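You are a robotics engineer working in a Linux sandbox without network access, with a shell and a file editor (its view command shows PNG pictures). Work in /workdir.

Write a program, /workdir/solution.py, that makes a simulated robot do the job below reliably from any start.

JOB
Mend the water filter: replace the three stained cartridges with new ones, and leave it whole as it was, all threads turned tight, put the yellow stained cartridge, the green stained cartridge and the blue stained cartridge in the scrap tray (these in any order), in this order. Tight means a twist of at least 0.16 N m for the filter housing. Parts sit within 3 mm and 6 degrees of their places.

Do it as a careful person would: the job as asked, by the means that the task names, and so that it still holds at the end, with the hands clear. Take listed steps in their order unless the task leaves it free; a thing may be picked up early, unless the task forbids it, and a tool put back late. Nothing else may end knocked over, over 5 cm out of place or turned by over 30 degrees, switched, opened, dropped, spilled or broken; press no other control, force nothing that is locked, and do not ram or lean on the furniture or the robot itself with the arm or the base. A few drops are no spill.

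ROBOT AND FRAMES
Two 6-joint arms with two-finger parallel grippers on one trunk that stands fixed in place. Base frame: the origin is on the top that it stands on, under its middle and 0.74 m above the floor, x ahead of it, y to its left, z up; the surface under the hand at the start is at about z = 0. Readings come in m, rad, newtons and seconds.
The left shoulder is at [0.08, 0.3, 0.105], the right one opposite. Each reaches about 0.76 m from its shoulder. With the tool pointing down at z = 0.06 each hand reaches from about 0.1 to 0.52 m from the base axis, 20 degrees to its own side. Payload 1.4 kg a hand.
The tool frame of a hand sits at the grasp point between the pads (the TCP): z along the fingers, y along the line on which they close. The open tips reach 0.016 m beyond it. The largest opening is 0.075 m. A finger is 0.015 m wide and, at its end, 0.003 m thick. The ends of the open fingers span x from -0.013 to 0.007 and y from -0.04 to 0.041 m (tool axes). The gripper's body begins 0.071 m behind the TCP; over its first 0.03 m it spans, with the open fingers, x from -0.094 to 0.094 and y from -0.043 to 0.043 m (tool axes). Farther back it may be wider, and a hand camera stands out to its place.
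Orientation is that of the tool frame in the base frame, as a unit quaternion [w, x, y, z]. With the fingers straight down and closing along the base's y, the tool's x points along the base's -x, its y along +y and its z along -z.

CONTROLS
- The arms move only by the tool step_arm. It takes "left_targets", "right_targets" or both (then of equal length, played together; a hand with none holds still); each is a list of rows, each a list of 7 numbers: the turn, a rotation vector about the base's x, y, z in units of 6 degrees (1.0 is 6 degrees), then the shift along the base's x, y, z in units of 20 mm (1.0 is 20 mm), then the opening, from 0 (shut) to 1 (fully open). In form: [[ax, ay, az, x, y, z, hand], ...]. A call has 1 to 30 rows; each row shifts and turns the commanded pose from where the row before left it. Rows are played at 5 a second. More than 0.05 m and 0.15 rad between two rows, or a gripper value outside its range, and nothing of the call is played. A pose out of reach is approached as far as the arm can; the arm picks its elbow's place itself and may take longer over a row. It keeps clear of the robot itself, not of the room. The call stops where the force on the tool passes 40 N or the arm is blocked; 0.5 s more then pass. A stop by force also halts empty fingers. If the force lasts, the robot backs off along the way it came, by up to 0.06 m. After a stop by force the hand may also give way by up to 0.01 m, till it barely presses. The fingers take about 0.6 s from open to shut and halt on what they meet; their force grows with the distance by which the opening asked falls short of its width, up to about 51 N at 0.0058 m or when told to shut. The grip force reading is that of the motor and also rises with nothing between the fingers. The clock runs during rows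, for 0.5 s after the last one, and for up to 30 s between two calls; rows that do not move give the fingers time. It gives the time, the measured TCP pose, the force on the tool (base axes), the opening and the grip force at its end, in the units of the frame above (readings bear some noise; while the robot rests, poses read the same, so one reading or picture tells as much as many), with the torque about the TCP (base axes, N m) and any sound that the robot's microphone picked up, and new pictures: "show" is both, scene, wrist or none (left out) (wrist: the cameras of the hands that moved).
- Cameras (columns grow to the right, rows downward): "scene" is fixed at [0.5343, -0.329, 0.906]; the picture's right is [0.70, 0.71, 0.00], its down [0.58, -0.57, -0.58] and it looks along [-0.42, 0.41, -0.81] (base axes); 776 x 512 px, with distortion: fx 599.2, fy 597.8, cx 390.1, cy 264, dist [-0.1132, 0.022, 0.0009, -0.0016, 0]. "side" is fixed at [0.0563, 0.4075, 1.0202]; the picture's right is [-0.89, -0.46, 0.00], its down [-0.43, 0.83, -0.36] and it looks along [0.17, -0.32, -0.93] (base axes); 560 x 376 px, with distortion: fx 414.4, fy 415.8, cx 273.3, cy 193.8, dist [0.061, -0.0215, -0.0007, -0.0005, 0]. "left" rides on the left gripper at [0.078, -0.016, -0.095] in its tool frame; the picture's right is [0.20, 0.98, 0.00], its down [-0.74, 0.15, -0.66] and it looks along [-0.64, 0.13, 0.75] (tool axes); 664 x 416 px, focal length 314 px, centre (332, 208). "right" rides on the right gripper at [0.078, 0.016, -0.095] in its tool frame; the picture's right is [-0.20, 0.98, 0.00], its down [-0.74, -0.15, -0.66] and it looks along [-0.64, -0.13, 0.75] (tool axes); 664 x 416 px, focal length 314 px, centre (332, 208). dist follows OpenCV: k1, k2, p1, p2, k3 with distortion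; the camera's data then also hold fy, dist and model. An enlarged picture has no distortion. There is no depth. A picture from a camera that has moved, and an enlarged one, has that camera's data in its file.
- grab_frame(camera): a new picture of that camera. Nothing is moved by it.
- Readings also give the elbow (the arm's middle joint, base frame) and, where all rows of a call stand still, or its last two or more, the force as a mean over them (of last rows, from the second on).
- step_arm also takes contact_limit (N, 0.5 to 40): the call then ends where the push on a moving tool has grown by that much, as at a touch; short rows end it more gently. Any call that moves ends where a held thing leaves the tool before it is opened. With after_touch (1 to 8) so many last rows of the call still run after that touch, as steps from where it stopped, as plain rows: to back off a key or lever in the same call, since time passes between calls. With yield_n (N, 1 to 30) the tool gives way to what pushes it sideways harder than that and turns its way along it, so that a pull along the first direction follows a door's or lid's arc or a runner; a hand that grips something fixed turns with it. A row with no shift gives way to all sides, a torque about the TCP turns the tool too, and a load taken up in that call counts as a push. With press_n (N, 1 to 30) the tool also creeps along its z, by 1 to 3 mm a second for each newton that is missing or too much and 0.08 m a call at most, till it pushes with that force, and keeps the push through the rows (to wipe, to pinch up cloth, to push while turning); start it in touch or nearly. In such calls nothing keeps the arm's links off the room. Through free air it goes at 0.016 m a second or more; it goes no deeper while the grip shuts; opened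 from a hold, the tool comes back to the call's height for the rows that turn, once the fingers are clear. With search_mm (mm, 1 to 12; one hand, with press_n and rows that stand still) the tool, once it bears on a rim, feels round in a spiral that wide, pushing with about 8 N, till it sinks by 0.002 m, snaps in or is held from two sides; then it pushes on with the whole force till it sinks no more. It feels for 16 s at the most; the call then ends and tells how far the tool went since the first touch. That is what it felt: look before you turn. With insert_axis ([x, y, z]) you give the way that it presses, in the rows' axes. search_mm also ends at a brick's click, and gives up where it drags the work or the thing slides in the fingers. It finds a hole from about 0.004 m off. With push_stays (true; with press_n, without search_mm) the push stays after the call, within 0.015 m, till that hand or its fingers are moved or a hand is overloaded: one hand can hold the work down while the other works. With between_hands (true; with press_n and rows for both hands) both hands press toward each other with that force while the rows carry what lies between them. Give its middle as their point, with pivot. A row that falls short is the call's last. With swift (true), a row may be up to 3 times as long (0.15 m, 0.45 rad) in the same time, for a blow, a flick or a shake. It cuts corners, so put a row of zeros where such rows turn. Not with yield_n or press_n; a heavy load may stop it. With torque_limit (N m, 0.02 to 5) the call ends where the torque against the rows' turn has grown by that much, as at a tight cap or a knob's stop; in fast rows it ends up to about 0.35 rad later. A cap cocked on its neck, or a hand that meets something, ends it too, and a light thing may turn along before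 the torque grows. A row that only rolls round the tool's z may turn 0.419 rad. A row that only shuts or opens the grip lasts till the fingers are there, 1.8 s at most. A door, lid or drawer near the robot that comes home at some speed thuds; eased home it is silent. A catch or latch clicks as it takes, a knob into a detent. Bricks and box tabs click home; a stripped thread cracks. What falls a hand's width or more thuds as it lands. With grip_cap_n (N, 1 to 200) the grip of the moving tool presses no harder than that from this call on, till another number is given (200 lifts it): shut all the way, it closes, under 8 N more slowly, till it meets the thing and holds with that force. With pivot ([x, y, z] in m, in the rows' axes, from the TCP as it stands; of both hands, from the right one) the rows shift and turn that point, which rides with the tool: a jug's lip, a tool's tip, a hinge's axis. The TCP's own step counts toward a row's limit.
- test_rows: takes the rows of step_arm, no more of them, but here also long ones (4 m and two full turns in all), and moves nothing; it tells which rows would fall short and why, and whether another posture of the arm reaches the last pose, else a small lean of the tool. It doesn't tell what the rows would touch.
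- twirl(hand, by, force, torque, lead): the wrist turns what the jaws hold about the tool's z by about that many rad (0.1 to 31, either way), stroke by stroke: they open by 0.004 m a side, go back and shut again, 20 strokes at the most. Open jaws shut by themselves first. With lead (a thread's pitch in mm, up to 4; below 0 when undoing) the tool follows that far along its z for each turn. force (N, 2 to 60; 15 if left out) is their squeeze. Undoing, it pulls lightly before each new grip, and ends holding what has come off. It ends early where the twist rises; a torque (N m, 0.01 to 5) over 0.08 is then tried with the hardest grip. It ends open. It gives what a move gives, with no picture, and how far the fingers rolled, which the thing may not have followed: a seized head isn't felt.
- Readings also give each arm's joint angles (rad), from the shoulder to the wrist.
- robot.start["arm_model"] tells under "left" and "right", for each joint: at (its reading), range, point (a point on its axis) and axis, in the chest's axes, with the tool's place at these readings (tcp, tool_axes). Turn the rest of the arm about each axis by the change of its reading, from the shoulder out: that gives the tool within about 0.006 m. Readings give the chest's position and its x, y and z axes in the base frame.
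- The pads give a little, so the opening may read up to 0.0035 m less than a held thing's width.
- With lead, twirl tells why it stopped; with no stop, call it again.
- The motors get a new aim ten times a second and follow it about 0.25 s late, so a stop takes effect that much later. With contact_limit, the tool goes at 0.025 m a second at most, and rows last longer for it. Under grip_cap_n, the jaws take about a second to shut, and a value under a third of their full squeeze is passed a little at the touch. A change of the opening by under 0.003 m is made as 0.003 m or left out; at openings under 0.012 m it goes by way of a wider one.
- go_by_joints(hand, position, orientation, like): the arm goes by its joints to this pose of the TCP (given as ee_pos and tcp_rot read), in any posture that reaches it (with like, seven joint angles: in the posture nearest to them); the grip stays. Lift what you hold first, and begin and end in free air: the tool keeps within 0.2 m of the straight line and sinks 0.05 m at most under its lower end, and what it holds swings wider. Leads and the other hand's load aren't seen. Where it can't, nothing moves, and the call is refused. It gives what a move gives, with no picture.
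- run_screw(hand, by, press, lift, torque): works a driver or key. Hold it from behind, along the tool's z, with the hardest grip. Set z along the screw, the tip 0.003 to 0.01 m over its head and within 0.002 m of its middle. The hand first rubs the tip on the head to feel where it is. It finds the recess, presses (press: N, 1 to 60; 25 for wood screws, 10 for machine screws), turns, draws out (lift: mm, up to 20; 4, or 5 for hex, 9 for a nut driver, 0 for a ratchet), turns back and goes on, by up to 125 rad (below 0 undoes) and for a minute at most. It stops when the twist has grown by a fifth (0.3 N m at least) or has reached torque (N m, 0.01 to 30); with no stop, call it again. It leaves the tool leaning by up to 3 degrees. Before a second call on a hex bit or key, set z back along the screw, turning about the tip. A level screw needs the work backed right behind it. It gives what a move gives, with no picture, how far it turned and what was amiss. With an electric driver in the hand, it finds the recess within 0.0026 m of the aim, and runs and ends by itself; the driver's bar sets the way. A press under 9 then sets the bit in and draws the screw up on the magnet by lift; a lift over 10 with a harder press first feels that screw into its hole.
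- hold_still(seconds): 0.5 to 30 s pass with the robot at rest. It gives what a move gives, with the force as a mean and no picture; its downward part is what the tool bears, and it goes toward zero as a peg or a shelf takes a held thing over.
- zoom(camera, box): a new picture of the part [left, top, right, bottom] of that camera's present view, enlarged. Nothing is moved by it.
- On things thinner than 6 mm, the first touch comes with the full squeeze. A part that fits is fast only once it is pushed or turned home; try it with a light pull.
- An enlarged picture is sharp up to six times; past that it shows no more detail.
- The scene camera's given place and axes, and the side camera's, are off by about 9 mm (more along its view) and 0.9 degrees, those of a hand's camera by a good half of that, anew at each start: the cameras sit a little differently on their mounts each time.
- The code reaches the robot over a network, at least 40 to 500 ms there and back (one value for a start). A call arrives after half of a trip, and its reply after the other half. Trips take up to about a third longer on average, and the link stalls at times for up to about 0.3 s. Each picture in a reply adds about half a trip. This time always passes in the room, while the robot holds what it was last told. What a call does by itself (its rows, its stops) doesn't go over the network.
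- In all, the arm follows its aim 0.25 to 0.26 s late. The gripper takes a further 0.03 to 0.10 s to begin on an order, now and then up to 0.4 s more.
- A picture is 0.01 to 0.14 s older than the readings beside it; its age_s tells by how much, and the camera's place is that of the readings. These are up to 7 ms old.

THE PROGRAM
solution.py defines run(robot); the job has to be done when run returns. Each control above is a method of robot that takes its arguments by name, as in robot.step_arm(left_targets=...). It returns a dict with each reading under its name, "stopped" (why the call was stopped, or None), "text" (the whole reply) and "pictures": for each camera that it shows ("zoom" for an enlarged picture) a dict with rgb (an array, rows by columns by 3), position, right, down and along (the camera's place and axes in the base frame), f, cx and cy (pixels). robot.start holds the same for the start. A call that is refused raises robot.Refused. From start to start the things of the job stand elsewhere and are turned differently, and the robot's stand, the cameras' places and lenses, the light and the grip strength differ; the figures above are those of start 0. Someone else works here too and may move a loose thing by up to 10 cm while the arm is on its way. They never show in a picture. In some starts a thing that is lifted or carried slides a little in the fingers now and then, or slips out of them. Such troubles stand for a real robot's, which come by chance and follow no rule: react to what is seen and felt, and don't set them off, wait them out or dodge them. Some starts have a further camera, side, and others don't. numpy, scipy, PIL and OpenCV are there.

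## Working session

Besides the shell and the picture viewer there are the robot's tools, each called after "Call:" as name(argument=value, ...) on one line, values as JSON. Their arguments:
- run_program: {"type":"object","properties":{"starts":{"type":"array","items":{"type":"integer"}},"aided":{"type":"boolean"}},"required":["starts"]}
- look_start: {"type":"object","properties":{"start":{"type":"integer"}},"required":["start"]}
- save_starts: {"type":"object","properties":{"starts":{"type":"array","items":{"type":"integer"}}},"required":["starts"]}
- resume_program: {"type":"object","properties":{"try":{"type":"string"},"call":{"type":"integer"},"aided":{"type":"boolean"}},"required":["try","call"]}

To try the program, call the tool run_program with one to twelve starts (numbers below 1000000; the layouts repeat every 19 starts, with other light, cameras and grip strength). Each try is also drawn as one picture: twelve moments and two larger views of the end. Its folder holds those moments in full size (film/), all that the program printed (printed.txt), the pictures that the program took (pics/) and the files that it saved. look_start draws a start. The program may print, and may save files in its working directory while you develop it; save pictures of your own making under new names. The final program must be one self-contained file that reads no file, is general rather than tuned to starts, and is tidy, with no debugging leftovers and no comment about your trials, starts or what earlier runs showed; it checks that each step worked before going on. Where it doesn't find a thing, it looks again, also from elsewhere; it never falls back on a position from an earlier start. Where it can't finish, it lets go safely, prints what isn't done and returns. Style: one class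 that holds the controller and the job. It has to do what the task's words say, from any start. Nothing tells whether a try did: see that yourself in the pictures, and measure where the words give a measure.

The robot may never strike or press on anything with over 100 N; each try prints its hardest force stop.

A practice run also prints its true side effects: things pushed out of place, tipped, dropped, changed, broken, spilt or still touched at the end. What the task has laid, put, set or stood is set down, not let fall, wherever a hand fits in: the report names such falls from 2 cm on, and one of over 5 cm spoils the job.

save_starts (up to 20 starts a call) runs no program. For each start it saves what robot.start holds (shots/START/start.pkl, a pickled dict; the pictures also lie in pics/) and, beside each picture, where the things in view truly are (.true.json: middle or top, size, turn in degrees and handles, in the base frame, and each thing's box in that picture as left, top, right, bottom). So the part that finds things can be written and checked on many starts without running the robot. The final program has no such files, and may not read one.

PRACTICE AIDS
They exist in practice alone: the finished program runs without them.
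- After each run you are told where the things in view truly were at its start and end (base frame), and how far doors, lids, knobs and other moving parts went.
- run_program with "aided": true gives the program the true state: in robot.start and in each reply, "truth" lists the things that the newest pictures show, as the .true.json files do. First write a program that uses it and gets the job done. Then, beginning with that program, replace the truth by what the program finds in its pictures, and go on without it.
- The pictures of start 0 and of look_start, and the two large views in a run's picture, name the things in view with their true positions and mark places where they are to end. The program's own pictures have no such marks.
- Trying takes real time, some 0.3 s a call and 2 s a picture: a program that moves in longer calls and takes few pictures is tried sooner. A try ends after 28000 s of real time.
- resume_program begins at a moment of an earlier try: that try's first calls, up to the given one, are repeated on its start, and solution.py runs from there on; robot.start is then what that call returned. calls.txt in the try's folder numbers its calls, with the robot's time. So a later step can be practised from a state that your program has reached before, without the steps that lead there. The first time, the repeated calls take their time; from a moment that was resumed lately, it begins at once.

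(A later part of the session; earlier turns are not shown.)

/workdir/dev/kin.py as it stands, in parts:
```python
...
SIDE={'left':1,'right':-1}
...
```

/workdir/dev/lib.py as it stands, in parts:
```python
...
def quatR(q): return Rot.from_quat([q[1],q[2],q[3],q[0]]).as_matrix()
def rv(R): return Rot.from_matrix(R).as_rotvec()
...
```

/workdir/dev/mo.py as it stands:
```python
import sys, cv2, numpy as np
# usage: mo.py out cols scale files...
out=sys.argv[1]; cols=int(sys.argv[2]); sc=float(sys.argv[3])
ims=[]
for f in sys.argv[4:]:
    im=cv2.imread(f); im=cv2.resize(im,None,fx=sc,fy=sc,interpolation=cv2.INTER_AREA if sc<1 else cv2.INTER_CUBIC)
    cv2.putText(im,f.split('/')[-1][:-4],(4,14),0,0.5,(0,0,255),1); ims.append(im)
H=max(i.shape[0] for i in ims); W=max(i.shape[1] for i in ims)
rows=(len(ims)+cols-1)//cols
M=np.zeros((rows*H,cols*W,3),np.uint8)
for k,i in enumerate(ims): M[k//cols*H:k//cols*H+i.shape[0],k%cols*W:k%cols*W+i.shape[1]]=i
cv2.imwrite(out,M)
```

Call:
run_program(starts=[3,12], aided=true)

```text
start 3: the program ran to its end; ended at 128 s after 45 calls; force stops 0; side effects: none; picture: runs/004_start3/film.png
truly, at the start (base frame, m): filter cartridge middle [0.091, -0.17, 0.048], turned 76.0 degrees; filter cartridge middle [0.25, -0.198, 0.048], turned 90.0 degrees; filter cartridge middle [0.194, 0.018, 0.048], turned -71.0 degrees; filter housing middle [0.345, 0.137, 0.093], turned -90.0 degrees; filter housing middle [0.345, 0.042, 0.093], turned -90.0 degrees; filter housing middle [0.345, -0.053, 0.093], turned -90.0 degrees; stained cartridge middle [0.345, 0.137, 0.082], turned -90.0 degrees; stained cartridge middle [0.345, 0.042, 0.082], turned -90.0 degrees; stained cartridge middle [0.345, -0.053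, 0.082], turned -90.0 degrees; filter scrap top [0.295, 0.315, 0.004], turned -90.0 degrees; leaflet middle [0.55, 0.249, 0.133], turned -83.0 degrees; scrap tray middle [0.295, 0.315, 0.02], turned -90.0 degrees; filter base middle [0.345, 0.015, 0.085], turned -90.0 degrees; swivel spout middle [0.345, -0.613, 0.052], turned 0.0 degrees; spout rest middle [0.345, -0.613, 0.023], turned 0.0 degrees
truly, at the end (base frame, m): filter cartridge middle [0.091, -0.17, 0.048], turned 76.0 degrees; filter cartridge middle [0.25, -0.198, 0.048], turned 90.0 degrees; filter cartridge middle [0.194, 0.018, 0.048], turned -71.0 degrees; filter housing middle [0.345, 0.137, 0.093], turned -90.0 degrees; filter housing middle [0.345, 0.042, 0.093], turned -90.0 degrees; filter housing middle [0.345, -0.053, 0.093], turned -90.0 degrees; stained cartridge middle [0.345, 0.137, 0.082], turned -90.0 degrees; stained cartridge middle [0.345, 0.042, 0.082], turned -90.0 degrees; stained cartridge middle [0.345, -0.053, 0.082], turned -90.0 degrees; filter scrap top [0.295, 0.315, 0.004], turned -90.0 degrees; scrap tray middle [0.295, 0.315, 0.02], turned -90.0 degrees; leaflet middle [0.55, 0.249, 0.133], turned -83.0 degrees; swivel spout middle [0.345, -0.613, 0.052], turned 0.0 degrees; spout rest middle [0.345, -0.613, 0.023], turned 0.0 degrees; filter base middle [0.345, 0.015, 0.085], turned -90.0 degrees
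gap=0.0378 gf=0.1  
 26 grip r t=75.7 p=[ 0.2673 -0.332   0.2212] e=[-2.7 -2.   1.2] er=[-0.5  1.2 -0.7] F=[0.7, 0.7, 2.3] M=[-0.03, 0.09, -0.03] gap=0.0749 gf=0.0  
 27 via r t=78.7 p=[ 0.2906 -0.2032  0.2317] e=[-9.4 -3.2 -8.3] er=[-0.3  2.5  1. ] F=[-1.9, -2.0, -4.0] M=[0.02, 0.1, 0.07] gap=0.0749 gf=0.1  
 28 view r t=81.0 p=[ 0.2839 -0.0983  0.2049] e=[-0.2  0.5 -2.7] er=[ 1.1 -0.   0.6] F=[-1.9, -3.0, -4.2] M=[0.1, -0.02, 0.06] gap=0.0749 gf=0.0  
 29 view r t=83.8 p=[ 0.306  -0.0016  0.2018] e=[ 0.2 -0.5  1.3] er=[ 1.2  0.1 -0.9] F=[-3.9, -4.9, -5.0] M=[0.11, -0.01, -0.01] gap=0.0749 gf=0.0  
 30 view r t=87.5 p=[ 0.2519 -0.0988  0.206 ] e=[-4.3  1.7 -0.9] er=[-0.6  1.2  1.6] F=[1.5, 3.7, 3.3] M=[-0.08, 0.09, 0.08] gap=0.0749 gf=0.1  
 31 view r t=90.9 p=[0.2733 0.0816 0.2051] e=[-1.2 -0.   2.6] er=[1.1 0.  0.8] F=[-2.3, -6.2, -4.7] M=[0.05, -0.01, 0.05] gap=0.0749 gf=0.0  
 32 view r t=93.8 p=[ 0.3219 -0.0734  0.1992] e=[ 7.8  5.3 -1.7] er=[ 0.3 -1.2 -1. ] F=[2.4, 2.6, 2.1] M=[0.05, -0.1, -0.05] gap=0.0749 gf=0.1  
 33 view r t=97.2 p=[0.2339 0.0029 0.1972] e=[-0.1 -0.1  1.9] er=[1.5 0.3 0.6] F=[-3.2, -4.8, -4.3] M=[0.13, 0.01, 0.09] gap=0.0749 gf=0.0  
 34 view r t=101.3 p=[ 0.317  -0.0914  0.2029] e=[ 1.6 -1.7 -3.5] er=[-1.8  1.  -1.2] F=[2.9, 3.1, 3.9] M=[-0.13, 0.02, -0.08] gap=0.0749 gf=0.1  
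 35 view r t=104.1 p=[ 0.2625 -0.1024  0.2016] e=[-0.9 -0.4 -2.4] er=[-0.6  1.5  0.7] F=[2.8, 1.3, 3.2] M=[-0.04, 0.09, 0.08] gap=0.0749 gf=0.0  
 36 view r t=107.8 p=[ 0.3381 -0.0611  0.2108] e=[-0.5 -0.8  1.4] er=[ 0.2 -1.5 -0.7] F=[-5.4, -3.3, -4.7] M=[0.02, -0.14, -0.11] gap=0.0749 gf=0.0  
 37 view r t=111.0 p=[ 0.281  -0.0816  0.2017] e=[-1.4 -0.1 -2.5] er=[-0.7  1.6  0.5] F=[2.8, 2.7, 3.1] M=[-0.05, 0.07, 0.11] gap=0.0749 gf=0.2  
 38 view r t=114.3 p=[ 0.2838 -0.1317  0.2114] e=[9.2 5.6 2.3] er=[-0.1 -1.5 -1.2] F=[3.0, 2.6, 2.1] M=[0.01, -0.06, -0.09] gap=0.0749 gf=0.1  
 39 view r t=117.0 p=[ 0.2858 -0.0251  0.1933] e=[-7.7 -7.4 -2.2] er=[-0.8  1.5  0.8] F=[-3.2, -4.7, -3.5] M=[-0.03, 0.11, 0.11] gap=0.0749 gf=0.0  
 40 view r t=119.2 p=[ 0.3039 -0.0818  0.1944] e=[-2.1  2.7 -0.9] er=[ 1.4 -0.3  1.3] F=[-4.1, -3.2, -3.7] M=[0.09, -0.03, 0.02] gap=0.0749 gf=0.0  
 41 view r t=122.1 p=[ 0.2717 -0.0711  0.199 ] e=[ 5.2  6.  -5.2] er=[0.6 0.7 0.4] F=[2.7, 2.1, 1.0] M=[0.13, 0.01, 0.03] gap=0.0749 gf=0.1  
 42 home r t=126.2 p=[ 0.2672 -0.3304  0.2208] e=[-2.8 -0.4  0.8] er=[-0.5  1.6 -0.9] F=[2.6, 1.0, 3.4] M=[-0.02, 0.09, -0.08] gap=0.0749 gf=0.0

start 12: the program ran to its end; ended at 114 s after 45 calls; force stops 0; side effects: none; picture: runs/004_start12/film.png
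truly, at the start (base frame, m): filter cartridge middle [0.144, -0.183, 0.048], turned -75.0 degrees; filter cartridge middle [0.237, 0.015, 0.048], turned 72.0 degrees; filter cartridge middle [0.161, 0.008, 0.048], turned 129.0 degrees; filter housing middle [0.345, 0.137, 0.093], turned -90.0 degrees; filter housing middle [0.345, 0.042, 0.093], turned -90.0 degrees; filter housing middle [0.345, -0.053, 0.093], turned -90.0 degrees; stained cartridge middle [0.345, 0.137, 0.082], turned -90.0 degrees; stained cartridge middle [0.345, 0.042, 0.082], turned -90.0 degrees; stained cartridge middle [0.345, -0.053, 0.082], turned -90.0 degrees; filter scrap top [0.295, 0.315, 0.004], turned -90.0 degrees; leaflet middle [0.546, 0.262, 0.133], turned -89.0 degrees; scrap tray middle [0.295, 0.315, 0.02], turned -90.0 degrees; filter base middle [0.345, 0.015, 0.085], turned -90.0 degrees; limiter ring middle [0.205, -0.535, 0.005], turned -90.0 degrees; swivel spout middle [0.345, -0.613, 0.052], turned 0.0 degrees; spout rest middle [0.345, -0.613, 0.023], turned 0.0 degrees
truly, at the end (base frame, m): filter cartridge middle [0.144, -0.183, 0.048], turned -75.0 degrees; filter cartridge middle [0.237, 0.015, 0.048], turned 72.0 degrees; filter cartridge middle [0.161, 0.008, 0.048], turned 129.0 degrees; filter housing middle [0.345, 0.137, 0.093], turned -90.0 degrees; filter housing middle [0.345, 0.042, 0.093], turned -90.0 degrees; filter housing middle [0.345, -0.053, 0.093], turned -90.0 degrees; stained cartridge middle [0.345, 0.137, 0.082], turned -90.0 degrees; stained cartridge middle [0.345, 0.042, 0.082], turned -90.0 degrees; stained cartridge middle [0.345, -0.053, 0.082], turned -90.0 degrees; filter scrap top [0.295, 0.315, 0.004], turned -90.0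 degrees; scrap tray middle [0.295, 0.315, 0.02], turned -90.0 degrees; limiter ring middle [0.205, -0.535, 0.005], turned -90.0 degrees; leaflet middle [0.546, 0.262, 0.133], turned -89.0 degrees; swivel spout middle [0.345, -0.613, 0.052], turned 0.0 degrees; spout rest middle [0.345, -0.613, 0.023], turned 0.0 degrees; glide ring middle [0.205, -0.625, 0.004], turned -90.0 degrees
=0.0381 gf=0.0  
 26 grip r t=67.6 p=[ 0.2683 -0.3291  0.221 ] e=[-1.7  0.9  1. ] er=[-0.3  1.  -0.7] F=[1.5, -0.4, 2.7] M=[-0.02, 0.06, -0.07] gap=0.0749 gf=0.0  
 27 via r t=70.4 p=[ 0.2929 -0.2038  0.2333] e=[-7.1 -3.8 -6.7] er=[-0.6  1.8  0.7] F=[-1.3, -2.1, -4.3] M=[-0.02, 0.11, 0.06] gap=0.0749 gf=0.0  
 28 view r t=72.4 p=[ 0.2845 -0.0988  0.2046] e=[ 0.4  0.  -3. ] er=[ 0.3 -0.   0.5] F=[-1.9, -3.3, -2.8] M=[0.08, -0.03, 0.1] gap=0.0749 gf=0.1  
 29 view r t=75.0 p=[ 0.3078 -0.0047  0.2019] e=[ 2.  -3.6  1.4] er=[ 0.6 -0.6 -1.5] F=[-4.4, -5.0, -5.7] M=[0.06, -0.08, -0.08] gap=0.0749 gf=0.1  
 30 view r t=78.3 p=[ 0.2556 -0.1007  0.2057] e=[-0.6 -0.2 -1.2] er=[-0.9  1.3  0.7] F=[2.8, 2.1, 2.5] M=[-0.02, 0.09, 0.1] gap=0.0749 gf=0.0  
 31 view r t=81.5 p=[0.2736 0.0776 0.2048] e=[-0.9 -4.   2.3] er=[0.6 0.3 0.4] F=[-1.6, -6.3, -4.6] M=[0.04, 0.03, 0.06] gap=0.0749 gf=0.1  
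 32 view r t=84.0 p=[ 0.3201 -0.0709  0.197 ] e=[ 6.   7.8 -3.9] er=[-0.3 -0.5 -0.8] F=[2.7, 4.5, 3.5] M=[0.04, -0.06, -0.11] gap=0.0749 gf=0.1  
 33 view r t=87.1 p=[ 0.2337 -0.0003  0.1971] e=[-0.3 -3.3  1.8] er=[0.9 0.2 0.6] F=[-1.5, -5.3, -4.9] M=[0.05, 0.05, 0.08] gap=0.0749 gf=0.1  
 34 view r t=91.0 p=[ 0.3157 -0.0889  0.2036] e=[ 0.3  0.8 -2.8] er=[-1.5  0.9 -0.9] F=[2.5, 3.1, 3.5] M=[-0.06, 0.07, -0.1] gap=0.0749 gf=0.1  
 35 view r t=93.5 p=[ 0.2646 -0.1021  0.2028] e=[ 1.2 -0.1 -1.2] er=[-0.9  1.2  0.8] F=[2.8, 1.9, 3.7] M=[-0.06, 0.07, 0.08] gap=0.0749 gf=0.2  
 36 view r t=96.8 p=[ 0.3371 -0.061   0.2104] e=[-1.5 -0.7  1. ] er=[-0.1 -1.  -0.6] F=[-4.3, -3.0, -4.2] M=[0.03, -0.06, -0.05] gap=0.0749 gf=0.1  
 37 view r t=99.8 p=[ 0.2817 -0.0838  0.2018] e=[-0.7 -2.3 -2.4] er=[-0.9  1.5  0.6] F=[2.9, 2.0, 3.2] M=[0.01, 0.1, 0.06] gap=0.0749 gf=0.0  
 38 view r t=102.7 p=[ 0.2809 -0.1322  0.2112] e=[6.3 5.1 2.1] er=[-0.  -0.7 -0.9] F=[1.6, 3.0, 3.4] M=[0.03, -0.05, -0.08] gap=0.0749 gf=0.0  
 39 view r t=105.1 p=[ 0.2882 -0.0261  0.193 ] e=[-5.3 -8.4 -2.5] er=[-0.9  1.3  0.8] F=[-3.0, -2.8, -2.8] M=[-0.03, 0.04, 0.06] gap=0.0749 gf=0.1  
 40 view r t=107.0 p=[ 0.3033 -0.0849  0.1961] e=[-2.7 -0.4  0.8] er=[ 0.5 -0.6  1.4] F=[-3.3, -2.9, -4.3] M=[0.02, -0.07, 0.07] gap=0.0749 gf=0.1  
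 41 view r t=109.6 p=[ 0.2676 -0.0757  0.1966] e=[ 1.1  1.4 -7.6] er=[-0.5  1.2  0.6] F=[0.0, -2.1, -2.6] M=[0.07, 0.03, 0.06] gap=0.0749 gf=0.1  
 42 home r t=113.3 p=[ 0.2693 -0.3286  0.2204] e=[-0.7  1.4  0.4] er=[-0.4  1.1 -0.8] F=[3.0, 1.6, 2.6] M=[-0.02, 0.08, -0.09] gap=0.0749 gf=0.0
```

```bash
cd /workdir; P=runs/004_start3/pics; python3 dev/mo.py dev/v.png 3 0.75 $(ls $P/*_left.png | sed -n 2,13p)
```

```text
(no output)
```

View /workdir/dev/v.png

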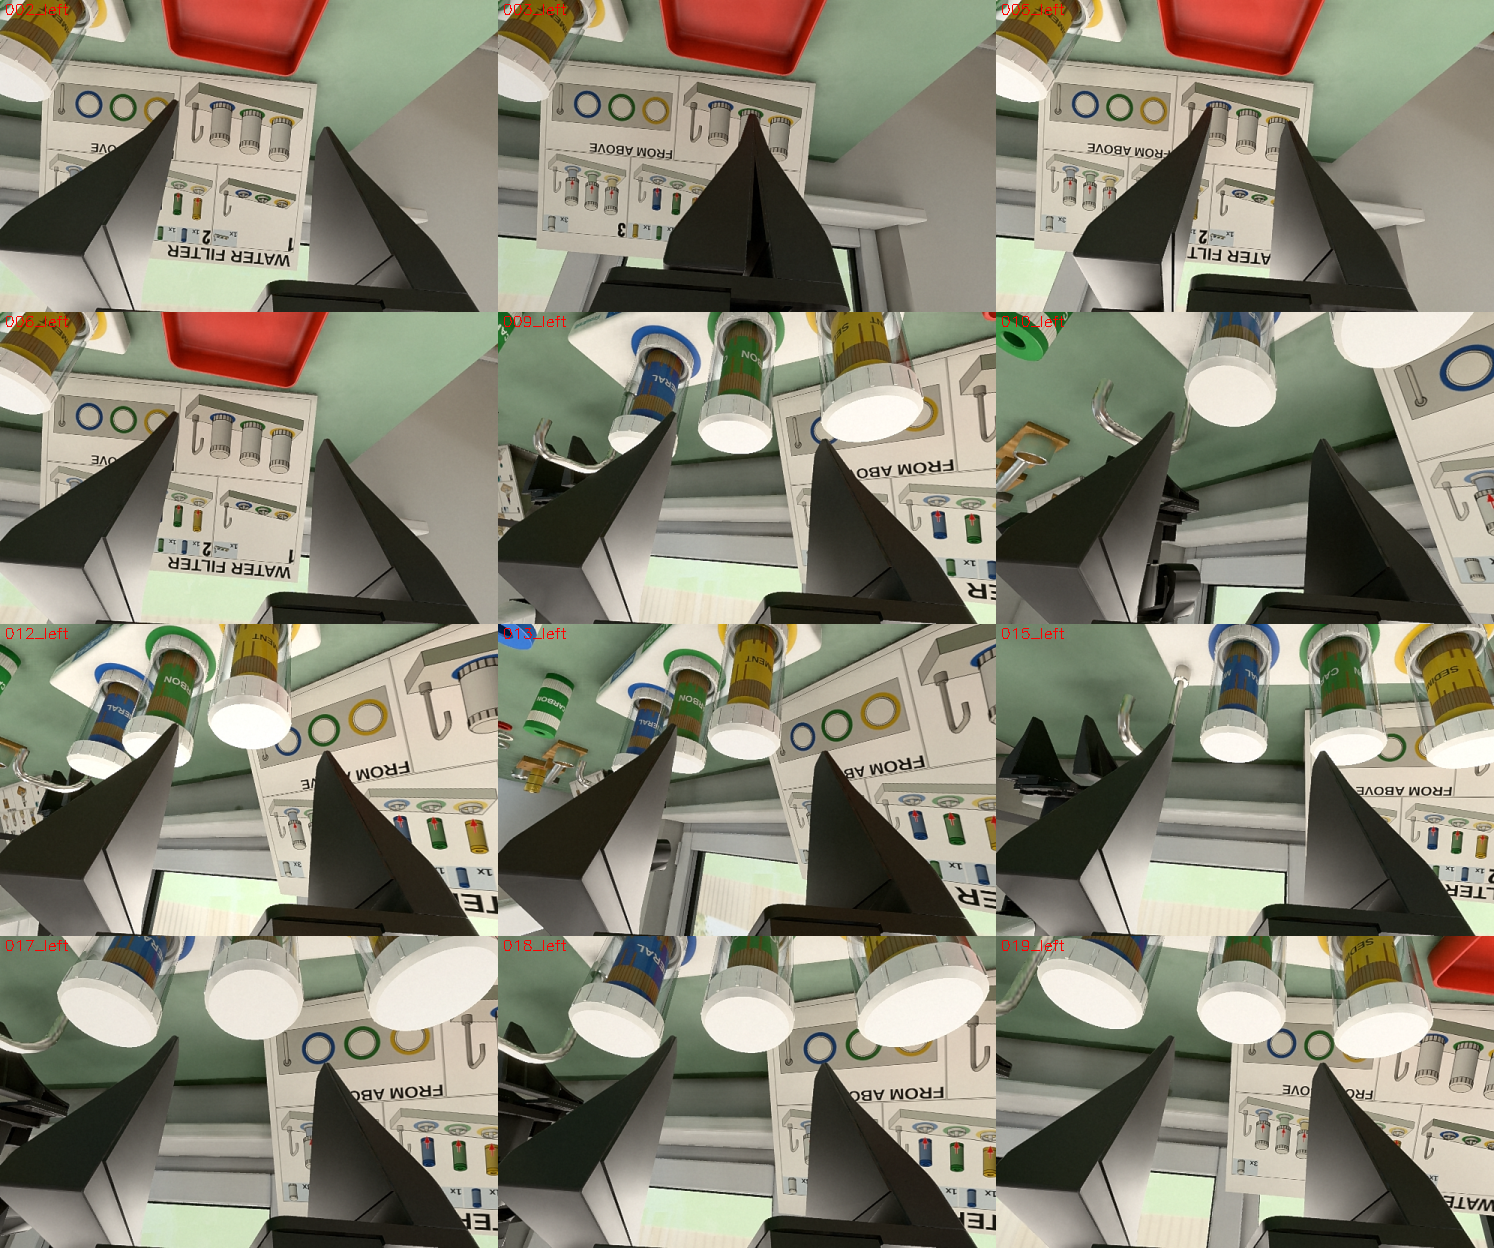

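```bash
cd /workdir/dev; cat > a2.py <<'E'
from lib import *
import cv2
for i in range(19):
    s=pickle.load(open(f'../shots/{i}/start.pkl','rb'))
    o=f'{i:2d} '
    for h in SIDE:
        c=s['pictures'][h]; R=quatR(s[h+'_tcp_rot']); p=np.array(s[h+'_ee_pos'])
        o+=f"{np.round(R.T@(c['position']-p),3)} {np.round(R.T@c['along'],2)} {np.round(R.T@c['right'],2)} f={c['f']} {c['rgb'].shape[:2]} {'dist' in c} | "
    c=s['pictures']['side']
    print(o, np.round(c['position'],2), c['f'])
L=pickle.load(open('../runs/004_start3/log.pkl','rb'))
H=[np.array([.345,y,0]) for y in(-.053,.042,.137)]
def proj(c,P):
    d=P-c['position']; z=d@c['along']; return np.stack([c['cx']+c['f']*(d@c['right'])/z,c['cy']+c['f']*(d@c['down'])/z],-1)
a=np.linspace(0,2*np.pi,60); U=np.stack([np.cos(a),np.sin(a),0*a],1)
ims=[]
for e in L:
    if e['tag']!='view' or not e['reply']['pictures']: continue
    h=list(e['reply']['pictures'])[0]; c=e['reply']['pictures'][h]; im=c['rgb'][:,:,::-1].copy()
    for p in H:
        for r,z in((.026,.152),(.029,.131),(.037,.034)):
            cv2.polylines(im,[(proj(c,p+U*r+[0,0,z])*16).astype(np.int32)],0,(255,0,255),1,cv2.LINE_AA,4)
    R=quatR(e['reply'][h+'_tcp_rot']); p=np.array(e['reply'][h+'_ee_pos'])
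    for t in([0,0,0],[0,.0375,.016],[0,-.0375,.016],[0,.0375,0],[0,-.0375,0]):
        cv2.circle(im,tuple(proj(c,p+R@t).astype(int)),2,(0,0,255),-1)
    ims.append(im[:260])
ims=ims[2:6]+ims[16:20]
cv2.imwrite('v.png',np.vstack([np.hstack(ims[i:i+2]) for i in range(0,8,2)]))
E
python3 a2.py
```

```text
 0 [ 0.078 -0.016 -0.095] [-0.64  0.13  0.75] [0.21 0.98 0.  ] f=313.8 (416, 664) False | [ 0.077  0.018 -0.094] [-0.64 -0.13  0.76] [-0.2   0.98  0.  ] f=313.8 (416, 664) False |  [0.06 0.41 1.02] 414.4
 1 [ 0.078 -0.016 -0.095] [-0.64  0.13  0.75] [0.2  0.98 0.  ] f=313.8 (416, 664) False | [ 0.078  0.015 -0.094] [-0.64 -0.13  0.76] [-0.2   0.98  0.  ] f=313.8 (416, 664) False |  [-0.38  1.2   0.38] 506.7
 2 [ 0.078 -0.016 -0.095] [-0.64  0.13  0.75] [ 0.2   0.98 -0.  ] f=313.8 (416, 664) False | [ 0.077  0.015 -0.094] [-0.64 -0.13  0.75] [-0.2   0.98 -0.  ] f=313.8 (416, 664) False |  [0.07 0.97 0.38] 506.7
 3 [ 0.078 -0.016 -0.095] [-0.64  0.13  0.75] [0.2  0.98 0.  ] f=313.8 (416, 664) False | [ 0.078  0.015 -0.093] [-0.64 -0.13  0.75] [-0.2   0.98  0.  ] f=313.8 (416, 664) False |  [ 0.14 -0.07  1.08] 414.8
 4 [ 0.078 -0.016 -0.095] [-0.64  0.13  0.75] [0.2  0.98 0.  ] f=313.8 (416, 664) False | [ 0.078  0.018 -0.094] [-0.64 -0.13  0.75] [-0.2   0.98  0.  ] f=313.8 (416, 664) False |  [-0.28 -0.67  0.43] 506.7
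 5 [ 0.078 -0.017 -0.095] [-0.64  0.13  0.75] [0.2  0.98 0.  ] f=313.8 (416, 664) False | [ 0.079  0.015 -0.094] [-0.64 -0.14  0.75] [-0.2   0.98  0.  ] f=313.8 (416, 664) False |  [0.06 0.45 1.41] 506.7
 6 [ 0.078 -0.016 -0.095] [-0.64  0.13  0.75] [0.2  0.98 0.  ] f=313.8 (416, 664) False | [ 0.077  0.015 -0.094] [-0.64 -0.13  0.75] [-0.2   0.98  0.  ] f=313.8 (416, 664) False |  [-0.18  0.86  0.38] 485.3
 7 [ 0.077 -0.016 -0.095] [-0.64  0.13  0.75] [0.2  0.98 0.  ] f=313.8 (416, 664) False | [ 0.076  0.016 -0.094] [-0.64 -0.13  0.75] [-0.2   0.98  0.  ] f=313.8 (416, 664) False |  [ 0.16 -0.71  1.21] 506.7
 8 [ 0.078 -0.016 -0.095] [-0.64  0.13  0.76] [0.2  0.98 0.  ] f=313.8 (416, 664) False | [ 0.078  0.015 -0.095] [-0.64 -0.13  0.75] [-0.2   0.98  0.  ] f=313.8 (416, 664) False |  [ 0.5  -0.4   1.36] 506.7
 9 [ 0.077 -0.016 -0.095] [-0.64  0.13  0.75] [0.2  0.98 0.  ] f=313.8 (416, 664) False | [ 0.077  0.018 -0.094] [-0.64 -0.13  0.76] [-0.2   0.98 -0.  ] f=313.8 (416, 664) False |  [ 0.22 -0.17  1.03] 361.8
10 [ 0.077 -0.016 -0.095] [-0.64  0.13  0.75] [0.2  0.98 0.  ] f=313.8 (416, 664) False | [ 0.076  0.015 -0.094] [-0.64 -0.13  0.75] [-0.2   0.98  0.  ] f=313.8 (416, 664) False |  [-0.12 -0.21  1.02] 398.5
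11 [ 0.078 -0.017 -0.095] [-0.64  0.14  0.75] [ 0.2   0.98 -0.  ] f=313.8 (416, 664) False | [ 0.079  0.015 -0.093] [-0.64 -0.13  0.75] [-0.2   0.98 -0.  ] f=313.8 (416, 664) False |  [-0.22  0.35  1.36] 506.7
12 [ 0.078 -0.016 -0.095] [-0.65  0.13  0.75] [0.2  0.98 0.  ] f=313.8 (416, 664) False | [ 0.078  0.018 -0.094] [-0.64 -0.13  0.75] [-0.2   0.98  0.  ] f=313.8 (416, 664) False |  [-0.49 -0.95  1.32] 506.7
13 [ 0.078 -0.016 -0.095] [-0.64  0.13  0.75] [ 0.2   0.98 -0.  ] f=313.8 (416, 664) False | [ 0.077  0.015 -0.094] [-0.64 -0.13  0.75] [-0.2   0.98 -0.  ] f=313.8 (416, 664) False |  [0.29 0.04 1.05] 401.9
14 [ 0.078 -0.016 -0.095] [-0.64  0.13  0.75] [0.2  0.98 0.  ] f=313.8 (416, 664) False | [ 0.079  0.017 -0.094] [-0.64 -0.14  0.75] [-0.2   0.98  0.  ] f=313.8 (416, 664) False |  [-0.02  0.22  1.  ] 408.1
15 [ 0.078 -0.017 -0.095] [-0.64  0.13  0.76] [ 0.2   0.98 -0.  ] f=313.8 (416, 664) False | [ 0.079  0.015 -0.094] [-0.64 -0.13  0.75] [-0.2   0.98 -0.  ] f=313.8 (416, 664) False |  [-0.46 -0.56  0.4 ] 506.7
16 [ 0.077 -0.016 -0.095] [-0.64  0.13  0.75] [ 0.2   0.98 -0.  ] f=313.8 (416, 664) False | [ 0.076  0.016 -0.094] [-0.64 -0.13  0.75] [-0.2   0.98 -0.  ] f=313.8 (416, 664) False |  [0.2  0.77 1.17] 506.7
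17 [ 0.078 -0.016 -0.095] [-0.64  0.13  0.75] [ 0.2   0.98 -0.  ] f=313.8 (416, 664) False | [ 0.076  0.016 -0.094] [-0.64 -0.13  0.75] [-0.2   0.98  0.  ] f=313.8 (416, 664) False |  [-0.12  0.88  0.32] 497.4
18 [ 0.076 -0.015 -0.093] [-0.64  0.13  0.75] [ 0.2   0.98 -0.  ] f=313.8 (416, 664) False | [ 0.079  0.017 -0.094] [-0.64 -0.13  0.75] [-0.21  0.98 -0.  ] f=313.8 (416, 664) False |  [0.36 0.42 1.41] 433.6
```

View /workdir/dev/v.png

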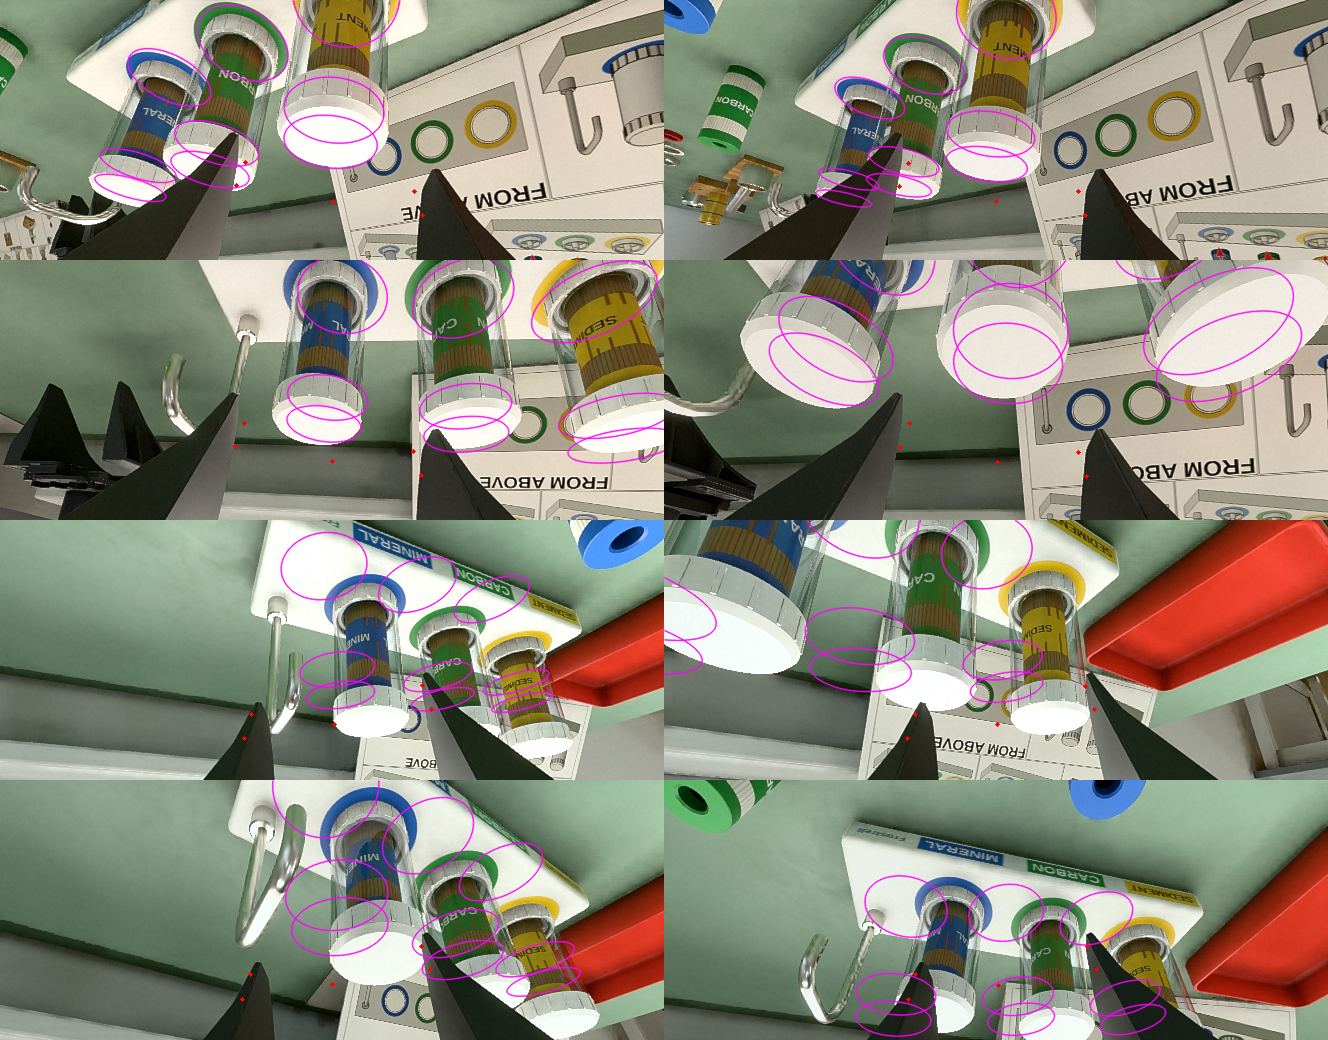

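```bash
cd /workdir/dev; cat > vis.py <<'E'
import numpy as np, cv2
from scipy.optimize import least_squares
from scipy.spatial.transform import Rotation as Rot
UP=np.array([0,0,1.])
def ex(w): return cv2.Rodrigues(np.asarray(w,float))[0]
def unit(v): return v/np.linalg.norm(v,axis=-1,keepdims=True)
def ramp(x,a,b): return np.clip((x-a)/(b-a),0,1)
def likeness(rgb,name):
    rgb=np.asarray(rgb,np.float32)
    hsv=cv2.cvtColor(rgb.reshape(-1,1,3)/255,cv2.COLOR_RGB2HSV).reshape(rgb.shape)
    h,s,v=hsv[...,0],hsv[...,1],hsv[...,2]
    if name=='white': return ramp(s,.26,.14)*ramp(v,.22,.4)
    if name=='dark': return ramp(v,.3,.18)
    mid,half,sat={'yellow':(50,9,.42),'green':(135,28,.38),'blue':(212,20,.42),'red':(3,12,.55),'brown':(35,9,.35)}[name]
    return ramp(np.abs((h-mid+180)%360-180),half+6,half)*ramp(s,sat-.06,sat+.06)*ramp(v,.08,.16)
class View:
    def __init__(s,pic):
        s.rgb=pic['rgb'].astype(np.float32); s.p=np.array(pic['position'],float)
        u,_,v=np.linalg.svd(np.array([pic['right'],pic['down'],pic['along']],float).T); s.R=u@v
        s.f=np.array([pic['f'],pic.get('fy',pic['f'])]); s.c=np.array([pic['cx'],pic['cy']])-.5
        s.dist=np.array(pic.get('dist',np.zeros(5)),float)
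    def project(s,P,p=None,R=None):
        d=(P-(s.p if p is None else p))@(s.R if R is None else R)
        x=d[...,:2]/np.maximum(d[...,2:],1e-3)
        if s.dist.any():
            k1,k2,p1,p2,k3=s.dist; r2=np.minimum((x*x).sum(-1),2); a,b=x[...,0],x[...,1]
            k=1+r2*(k1+r2*(k2+r2*k3))
            x=np.stack([a*k+2*p1*a*b+p2*(r2+2*a*a),b*k+p1*(r2+2*b*b)+2*p2*a*b],-1)
        return x*s.f+s.c
    def inside(s,x,m=0): return (x[...,0]>m)&(x[...,1]>m)&(x[...,0]<s.rgb.shape[1]-1-m)&(x[...,1]<s.rgb.shape[0]-1-m)
    def sample(s,x,img=None):
        x=np.clip(x,-5,5000).astype(np.float32)
        return cv2.remap(s.rgb if img is None else img,x[...,0],x[...,1],cv2.INTER_LINEAR,borderMode=cv2.BORDER_REPLICATE)
def hidden(P,eye,solids):
    """solids: (foot, axis, r, h0, h1)"""
    out=np.zeros(len(P),bool); d=eye-P
    for c,u,r,h0,h1 in solids:
        o=P-c; oz,dz=o@u,d@u; o2,d2=o-np.outer(oz,u),d-np.outer(dz,u)
        A=(d2*d2).sum(1)+1e-12; B=(o2*d2).sum(1); disc=B*B-A*((o2*o2).sum(1)-(r-.0006)**2); w=np.sqrt(np.maximum(disc,0))
        dz=np.where(np.abs(dz)<1e-9,1e-9,dz); ta,tb=(h0+.0003-oz)/dz,(h1-.0003-oz)/dz
        out|=(disc>0)&(np.maximum.reduce([(-B-w)/A,np.minimum(ta,tb),0*A])<np.minimum.reduce([(-B+w)/A,np.maximum(ta,tb),0*A+1]))
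    return out
def outline(eye,c,u,curves,n=40):
    """curves: (kind, r, h.., inner colour, outer colour). returns P, tangent, outward, names"""
    e=eye-c; e=e-(e@u)*u; dist=np.linalg.norm(e); e=e/dist; g=np.cross(u,e); out=[]
    for name,kind,r,h,a,b in curves:
        lim=np.arccos(min(.99,r/dist))
        if kind=='sides':
            z=np.linspace(h[0],h[1],max(3,int((h[1]-h[0])/.003)))
            for sg in(-1,1):
                rad=np.cos(lim)*e+sg*np.sin(lim)*g
                P=c+r*rad+np.outer(z,u); out.append((name,P,np.tile(u,(len(z),1)),np.tile(rad,(len(z),1)),a,b))
            continue
        t={'round':np.linspace(0,2*np.pi,n,endpoint=False),'far':np.linspace(lim+.15,2*np.pi-lim-.15,n//2)}.get(kind,np.linspace(-lim+.25,lim-.25,n//2))
        rad=np.outer(np.cos(t),e)+np.outer(np.sin(t),g)
        o=rad if kind in('round','far','front') else np.tile(u*(1 if kind=='up' else -1),(len(t),1))
        out.append((name,c+r*rad+h*u,np.cross(u,rad),o,a,b))
    return out
def find_edges(v,parts,solids,reach):
    res=[]; t=np.arange(-reach-4,reach+4.01,.5)
    for name,P,T,O,a,b in parts:
        x=v.project(P); ok=v.inside(x,3)&~hidden(P,v.p,solids)&((P-v.p)@v.R[:,2]>.03)
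        if not ok.any(): continue
        P,T,O,x=P[ok],T[ok],O[ok],x[ok]
        tn=unit(v.project(P+1e-4*T)-x); n=np.stack([-tn[:,1],tn[:,0]],1)
        n*=np.sign(((v.project(P+1e-4*O)-x)*n).sum(1))[:,None]
        prof=sum(v.sample(x[:,None]+t[:,None]*n[:,None]+k*tn[:,None]) for k in(-1,0,1))/3
        m=len(t)-16; ci=(prof[:,3:3+m]+prof[:,5:5+m])/2; co=(prof[:,11:11+m]+prof[:,13:13+m])/2
        slope=np.linalg.norm(prof[:,6:6+m]-prof[:,10:10+m],axis=-1)
        la=likeness(ci,a); w=la*(likeness(co,b)*(1-likeness(co,a)) if b else (1 if a=='white' else 1-likeness(co,a)))
        sc=w*np.minimum(slope,40+.25*slope)*np.exp(-.5*(t[8:-8]/(reach*.9))**2)
        k=sc.argmax(1); i=np.arange(len(k))
        dc=co[i,k]-ci[i,k]; win=prof[i[:,None],k[:,None]+8+np.arange(-4,5)]
        frac=np.clip(((win-ci[i,k][:,None])*dc[:,None]).sum(-1)/((dc*dc).sum(-1)[:,None]+1e-6),0,1)
        off=t[k+8]+(.5-frac).sum(1)*.5
        good=(sc[i,k]>10)&(w[i,k]>.4)&(k>0)&(k<m-1)
        res.append((name,P,x+off[:,None]*n,n,good))
    return res
G=dict(ring=.037,collar=.029,capr=.029,cap0=.097,cap1=.115,top=.118,topr=.026,cr=.018,b0=.010,b1=.027,b2=.068,b3=.085,ch=.095)
def station(col,G=G):
    return [('ring','round',G['ring'],0,col,'white'),('collar','front',G['collar'],0,'white',col),
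            ('cap0','down',G['capr'],G['cap0'],'white',None),('caps','sides',G['capr'],(G['cap0']+.002,G['cap1']-.002),'white',None),
            ('top','far',G['topr'],G['top'],'white',None),
            ('b1','down',G['cr'],G['b1'],col,'brown'),('b2','up',G['cr'],G['b2'],col,'brown'),('b3','down',G['cr'],G['b3'],col,'brown'),
            ('cs','sides',G['cr'],(G['b1']+.002,G['b2']-.002),col,None)]
def st_solids(c,u=UP): return [(c,u,.029,0,.016),(c,u,.029,.097,.115),(c,u,.018,0,.095)]
def probes(eye,c,col):
    e=eye-c; e[2]=0; e=unit(e); g=np.cross(UP,e); out=[]
    def ring(r,z,ts): return np.array([c+r*(np.cos(t)*e+np.sin(t)*g)+h*UP for t in ts for h in z])
    out.append((ring(.033,[0],np.linspace(-2,2,14)),col)); out.append((ring(.018,[.033,.047,.062],np.linspace(-.9,.9,5)),col))
    out.append((ring(.018,[.076],np.linspace(-.9,.9,5)),'brown')); out.append((ring(.02,[.118],np.linspace(0,5.6,10)),'white'))
    out.append((ring(.029,[.008,.106],np.linspace(-1,1,6)),'white'))
    return out
COL=('blue','green','yellow')
def coarse_cam(v,S):
    sol=sum((st_solids(c) for c in S),[]); pr=[(P[~hidden(P,v.p,sol)],n) for c,col in zip(S,COL) for P,n in probes(v.p,c,col)]
    names=sorted({n for _,n in pr}); P=np.vstack([p for p,_ in pr]); K=np.concatenate([[names.index(n)]*len(p) for p,n in pr]).astype(int)
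    M=np.array([cv2.GaussianBlur(likeness(v.rgb,n)*(.5 if n=='white' else 1),(0,0),2) for n in names])
    def score(p,R):
        x=np.array([v.project(P,a,b) for a,b in zip(p,R)]); ok=v.inside(x); x=np.where(ok[...,None],x,0).astype(int)
        return (np.where(ok,M[K,x[...,1],x[...,0]],.3)).mean(1)
    rng=np.random.default_rng(0); mu=np.zeros(6); C=np.diag(np.array([.08,.08,.05,.01,.01,.01])**2)
    for it in range(9):
        X=rng.multivariate_normal(mu,C,2500 if it==0 else 400); sc=score(v.p+X[:,3:],v.R@Rot.from_rotvec(X[:,:3]).as_matrix())
        el=X[np.argsort(-sc)[:30]]; mu=el.mean(0); C=np.cov(el.T)*1.3+1e-8*np.eye(6)
    v.p=v.p+mu[3:]; v.R=v.R@ex(mu[:3]); return sc.max()
def fit_cam(v,S,G=G,reaches=(8,5,3,2)):
    sol=sum((st_solids(c) for c in S),[])
    for reach in reaches:
        E=find_edges(v,[p for c,col in zip(S,COL) for p in outline(v.p,c,UP,station(col,G))],sol,reach)
        P,x,n=[np.vstack([e[k][e[4]] for e in E]) for k in(1,2,3)]
        f=lambda z:((v.project(P,v.p+z[3:],v.R@ex(z[:3]))-x)*n).sum(1)
        r=least_squares(f,np.zeros(6),loss='cauchy',f_scale=reach*.25,x_scale=[.01]*3+[.002]*3)
        v.p=v.p+r.x[3:]; v.R=v.R@ex(r.x[:3])
    return E,r.fun
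def draw(v,E,k=2):
    im=cv2.resize(v.rgb[:,:,::-1].astype(np.uint8),None,fx=k,fy=k)
    for name,P,x,n,g in E:
        for a,b,c in zip(v.project(P),x,g):
            cv2.circle(im,tuple(((a+.5)*k).astype(int)),1,(255,0,255),-1)
            if c: cv2.circle(im,tuple(((b+.5)*k).astype(int)),1,(0,0,255),-1)
    return im
E
cat > a3.py <<'E'
from lib import *
from vis import *
import time
out={}
for run in ('004_start3','004_start12'):
  L=pickle.load(open(f'../runs/{run}/log.pkl','rb'))
  S=[np.array([.345,y,.034]) for y in(-.053,.042,.137)]
  ims=[]; out[run]=[]
  for e in L:
    if e['tag']!='view' or not e['reply']['pictures']: continue
    h=list(e['reply']['pictures'])[0]; v=View(e['reply']['pictures'][h]); p0,R0=v.p,v.R
    t=time.time(); sc=coarse_cam(v,S); E,r=fit_cam(v,S)
    if run=='004_start3': print(e['n'],h,f'{sc:.2f} n={len(r)} med={np.median(abs(r)):.2f}',np.round((v.p-p0)*1e3,1),np.round(np.degrees(rv(v.R@R0.T)),1),f'{time.time()-t:.1f}s')
    ims.append(draw(v,E)[:500]); out[run].append((e['n'],h,v.p,v.R))
  if run=='004_start3': cv2.imwrite('v.png',np.vstack([ims[2],ims[5],ims[17]]))
pickle.dump(out,open('fits.pkl','wb'))
E
python3 a3.py
```

```text
7 left 0.60 n=290 med=0.29 [12.6  0.8 -3.6] [ 1.7  0.4 -2. ] 0.5s
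8 left 0.36 n=37 med=0.34 [-60.  -25.6   7.8] [  2.5 -11.3  13.7] 0.4s
9 left 0.57 n=291 med=0.39 [12.7 -3.6 -2.8] [ 0.9  0.6 -2. ] 0.4s
10 left 0.54 n=264 med=0.33 [11.2 -6.5 -2.5] [ 0.6  0.2 -2. ] 0.5s
11 left 0.62 n=291 med=0.33 [14.5  3.3 -5.8] [ 2.5  0.5 -1.6] 0.5s
12 left 0.42 n=154 med=0.31 [12.8  1.6 -4.1] [ 1.7  0.6 -2. ] 0.5s
13 left 0.48 n=193 med=0.30 [13.6  2.1 -4.2] [ 1.7  0.7 -1.8] 0.5s
14 left 0.49 n=192 med=0.32 [12.9  6.  -3.8] [ 2.   0.8 -1.7] 0.4s
15 left 0.39 n=54 med=0.33 [11.9  6.3  9.3] [ 0.2  4.7 -1.3] 0.4s
16 left 0.43 n=154 med=0.29 [13.8  1.3 -3.7] [ 1.6  0.5 -1.7] 0.4s
17 left 0.57 n=322 med=0.29 [13.   0.1 -5.3] [ 0.7  0.8 -2. ] 0.4s
18 left 0.57 n=231 med=0.28 [10.9 10.1 -4.6] [ 0.9  1.3 -1.8] 0.5s
19 left 0.55 n=261 med=0.34 [12.  -3.8 -4.8] [ 0.6  0.8 -2. ] 0.4s
20 left 0.40 n=39 med=0.28 [13.1  7.7 23. ] [-1.8  6.7 -0.6] 0.4s
28 right 0.53 n=277 med=0.26 [  4.6 -23.3   7.3] [-6.1  2.9  2.6] 0.4s
29 right 0.50 n=243 med=0.26 [  7.9 -24.7   7.6] [-6.8  1.9  2.5] 0.5s
30 right 0.59 n=337 med=0.27 [  2.4 -25.7  -0.7] [-7.2  2.1  2.7] 0.4s
31 right 0.58 n=248 med=0.27 [  6.9 -29.8  -4.6] [-8.2 -0.1  2.3] 0.4s
32 right 0.59 n=275 med=0.28 [  4.1 -22.7   5.7] [-6.4  2.9  2.5] 0.5s
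33 right 0.54 n=274 med=0.21 [  4.1 -23.5   3.4] [-7.4  0.8  2.8] 0.4s
34 right 0.45 n=219 med=0.27 [  6.5 -22.4   7.1] [-6.   3.3  2.7] 0.4s
35 right 0.62 n=318 med=0.27 [  2.9 -25.4   1.5] [-6.8  2.5  2.4] 0.4s
36 right 0.48 n=224 med=0.24 [  6.6 -20.3  11.2] [-6.1  3.   2.8] 0.4s
37 right 0.64 n=338 med=0.29 [  1.8 -24.3   1.5] [-6.9  2.5  2.5] 0.4s
38 right 0.44 n=248 med=0.24 [  5.6 -22.7   5.4] [-5.9  3.2  2.5] 0.4s
39 right 0.56 n=288 med=0.28 [  8.4 -26.4   5.4] [-6.7  2.   2.6] 0.4s
40 right 0.44 n=222 med=0.22 [  6.3 -20.5  11.2] [-5.8  3.   3.1] 0.5s
41 right 0.62 n=289 med=0.26 [  3.2 -19.9   7.4] [-6.3  2.6  2.9] 0.3s
```

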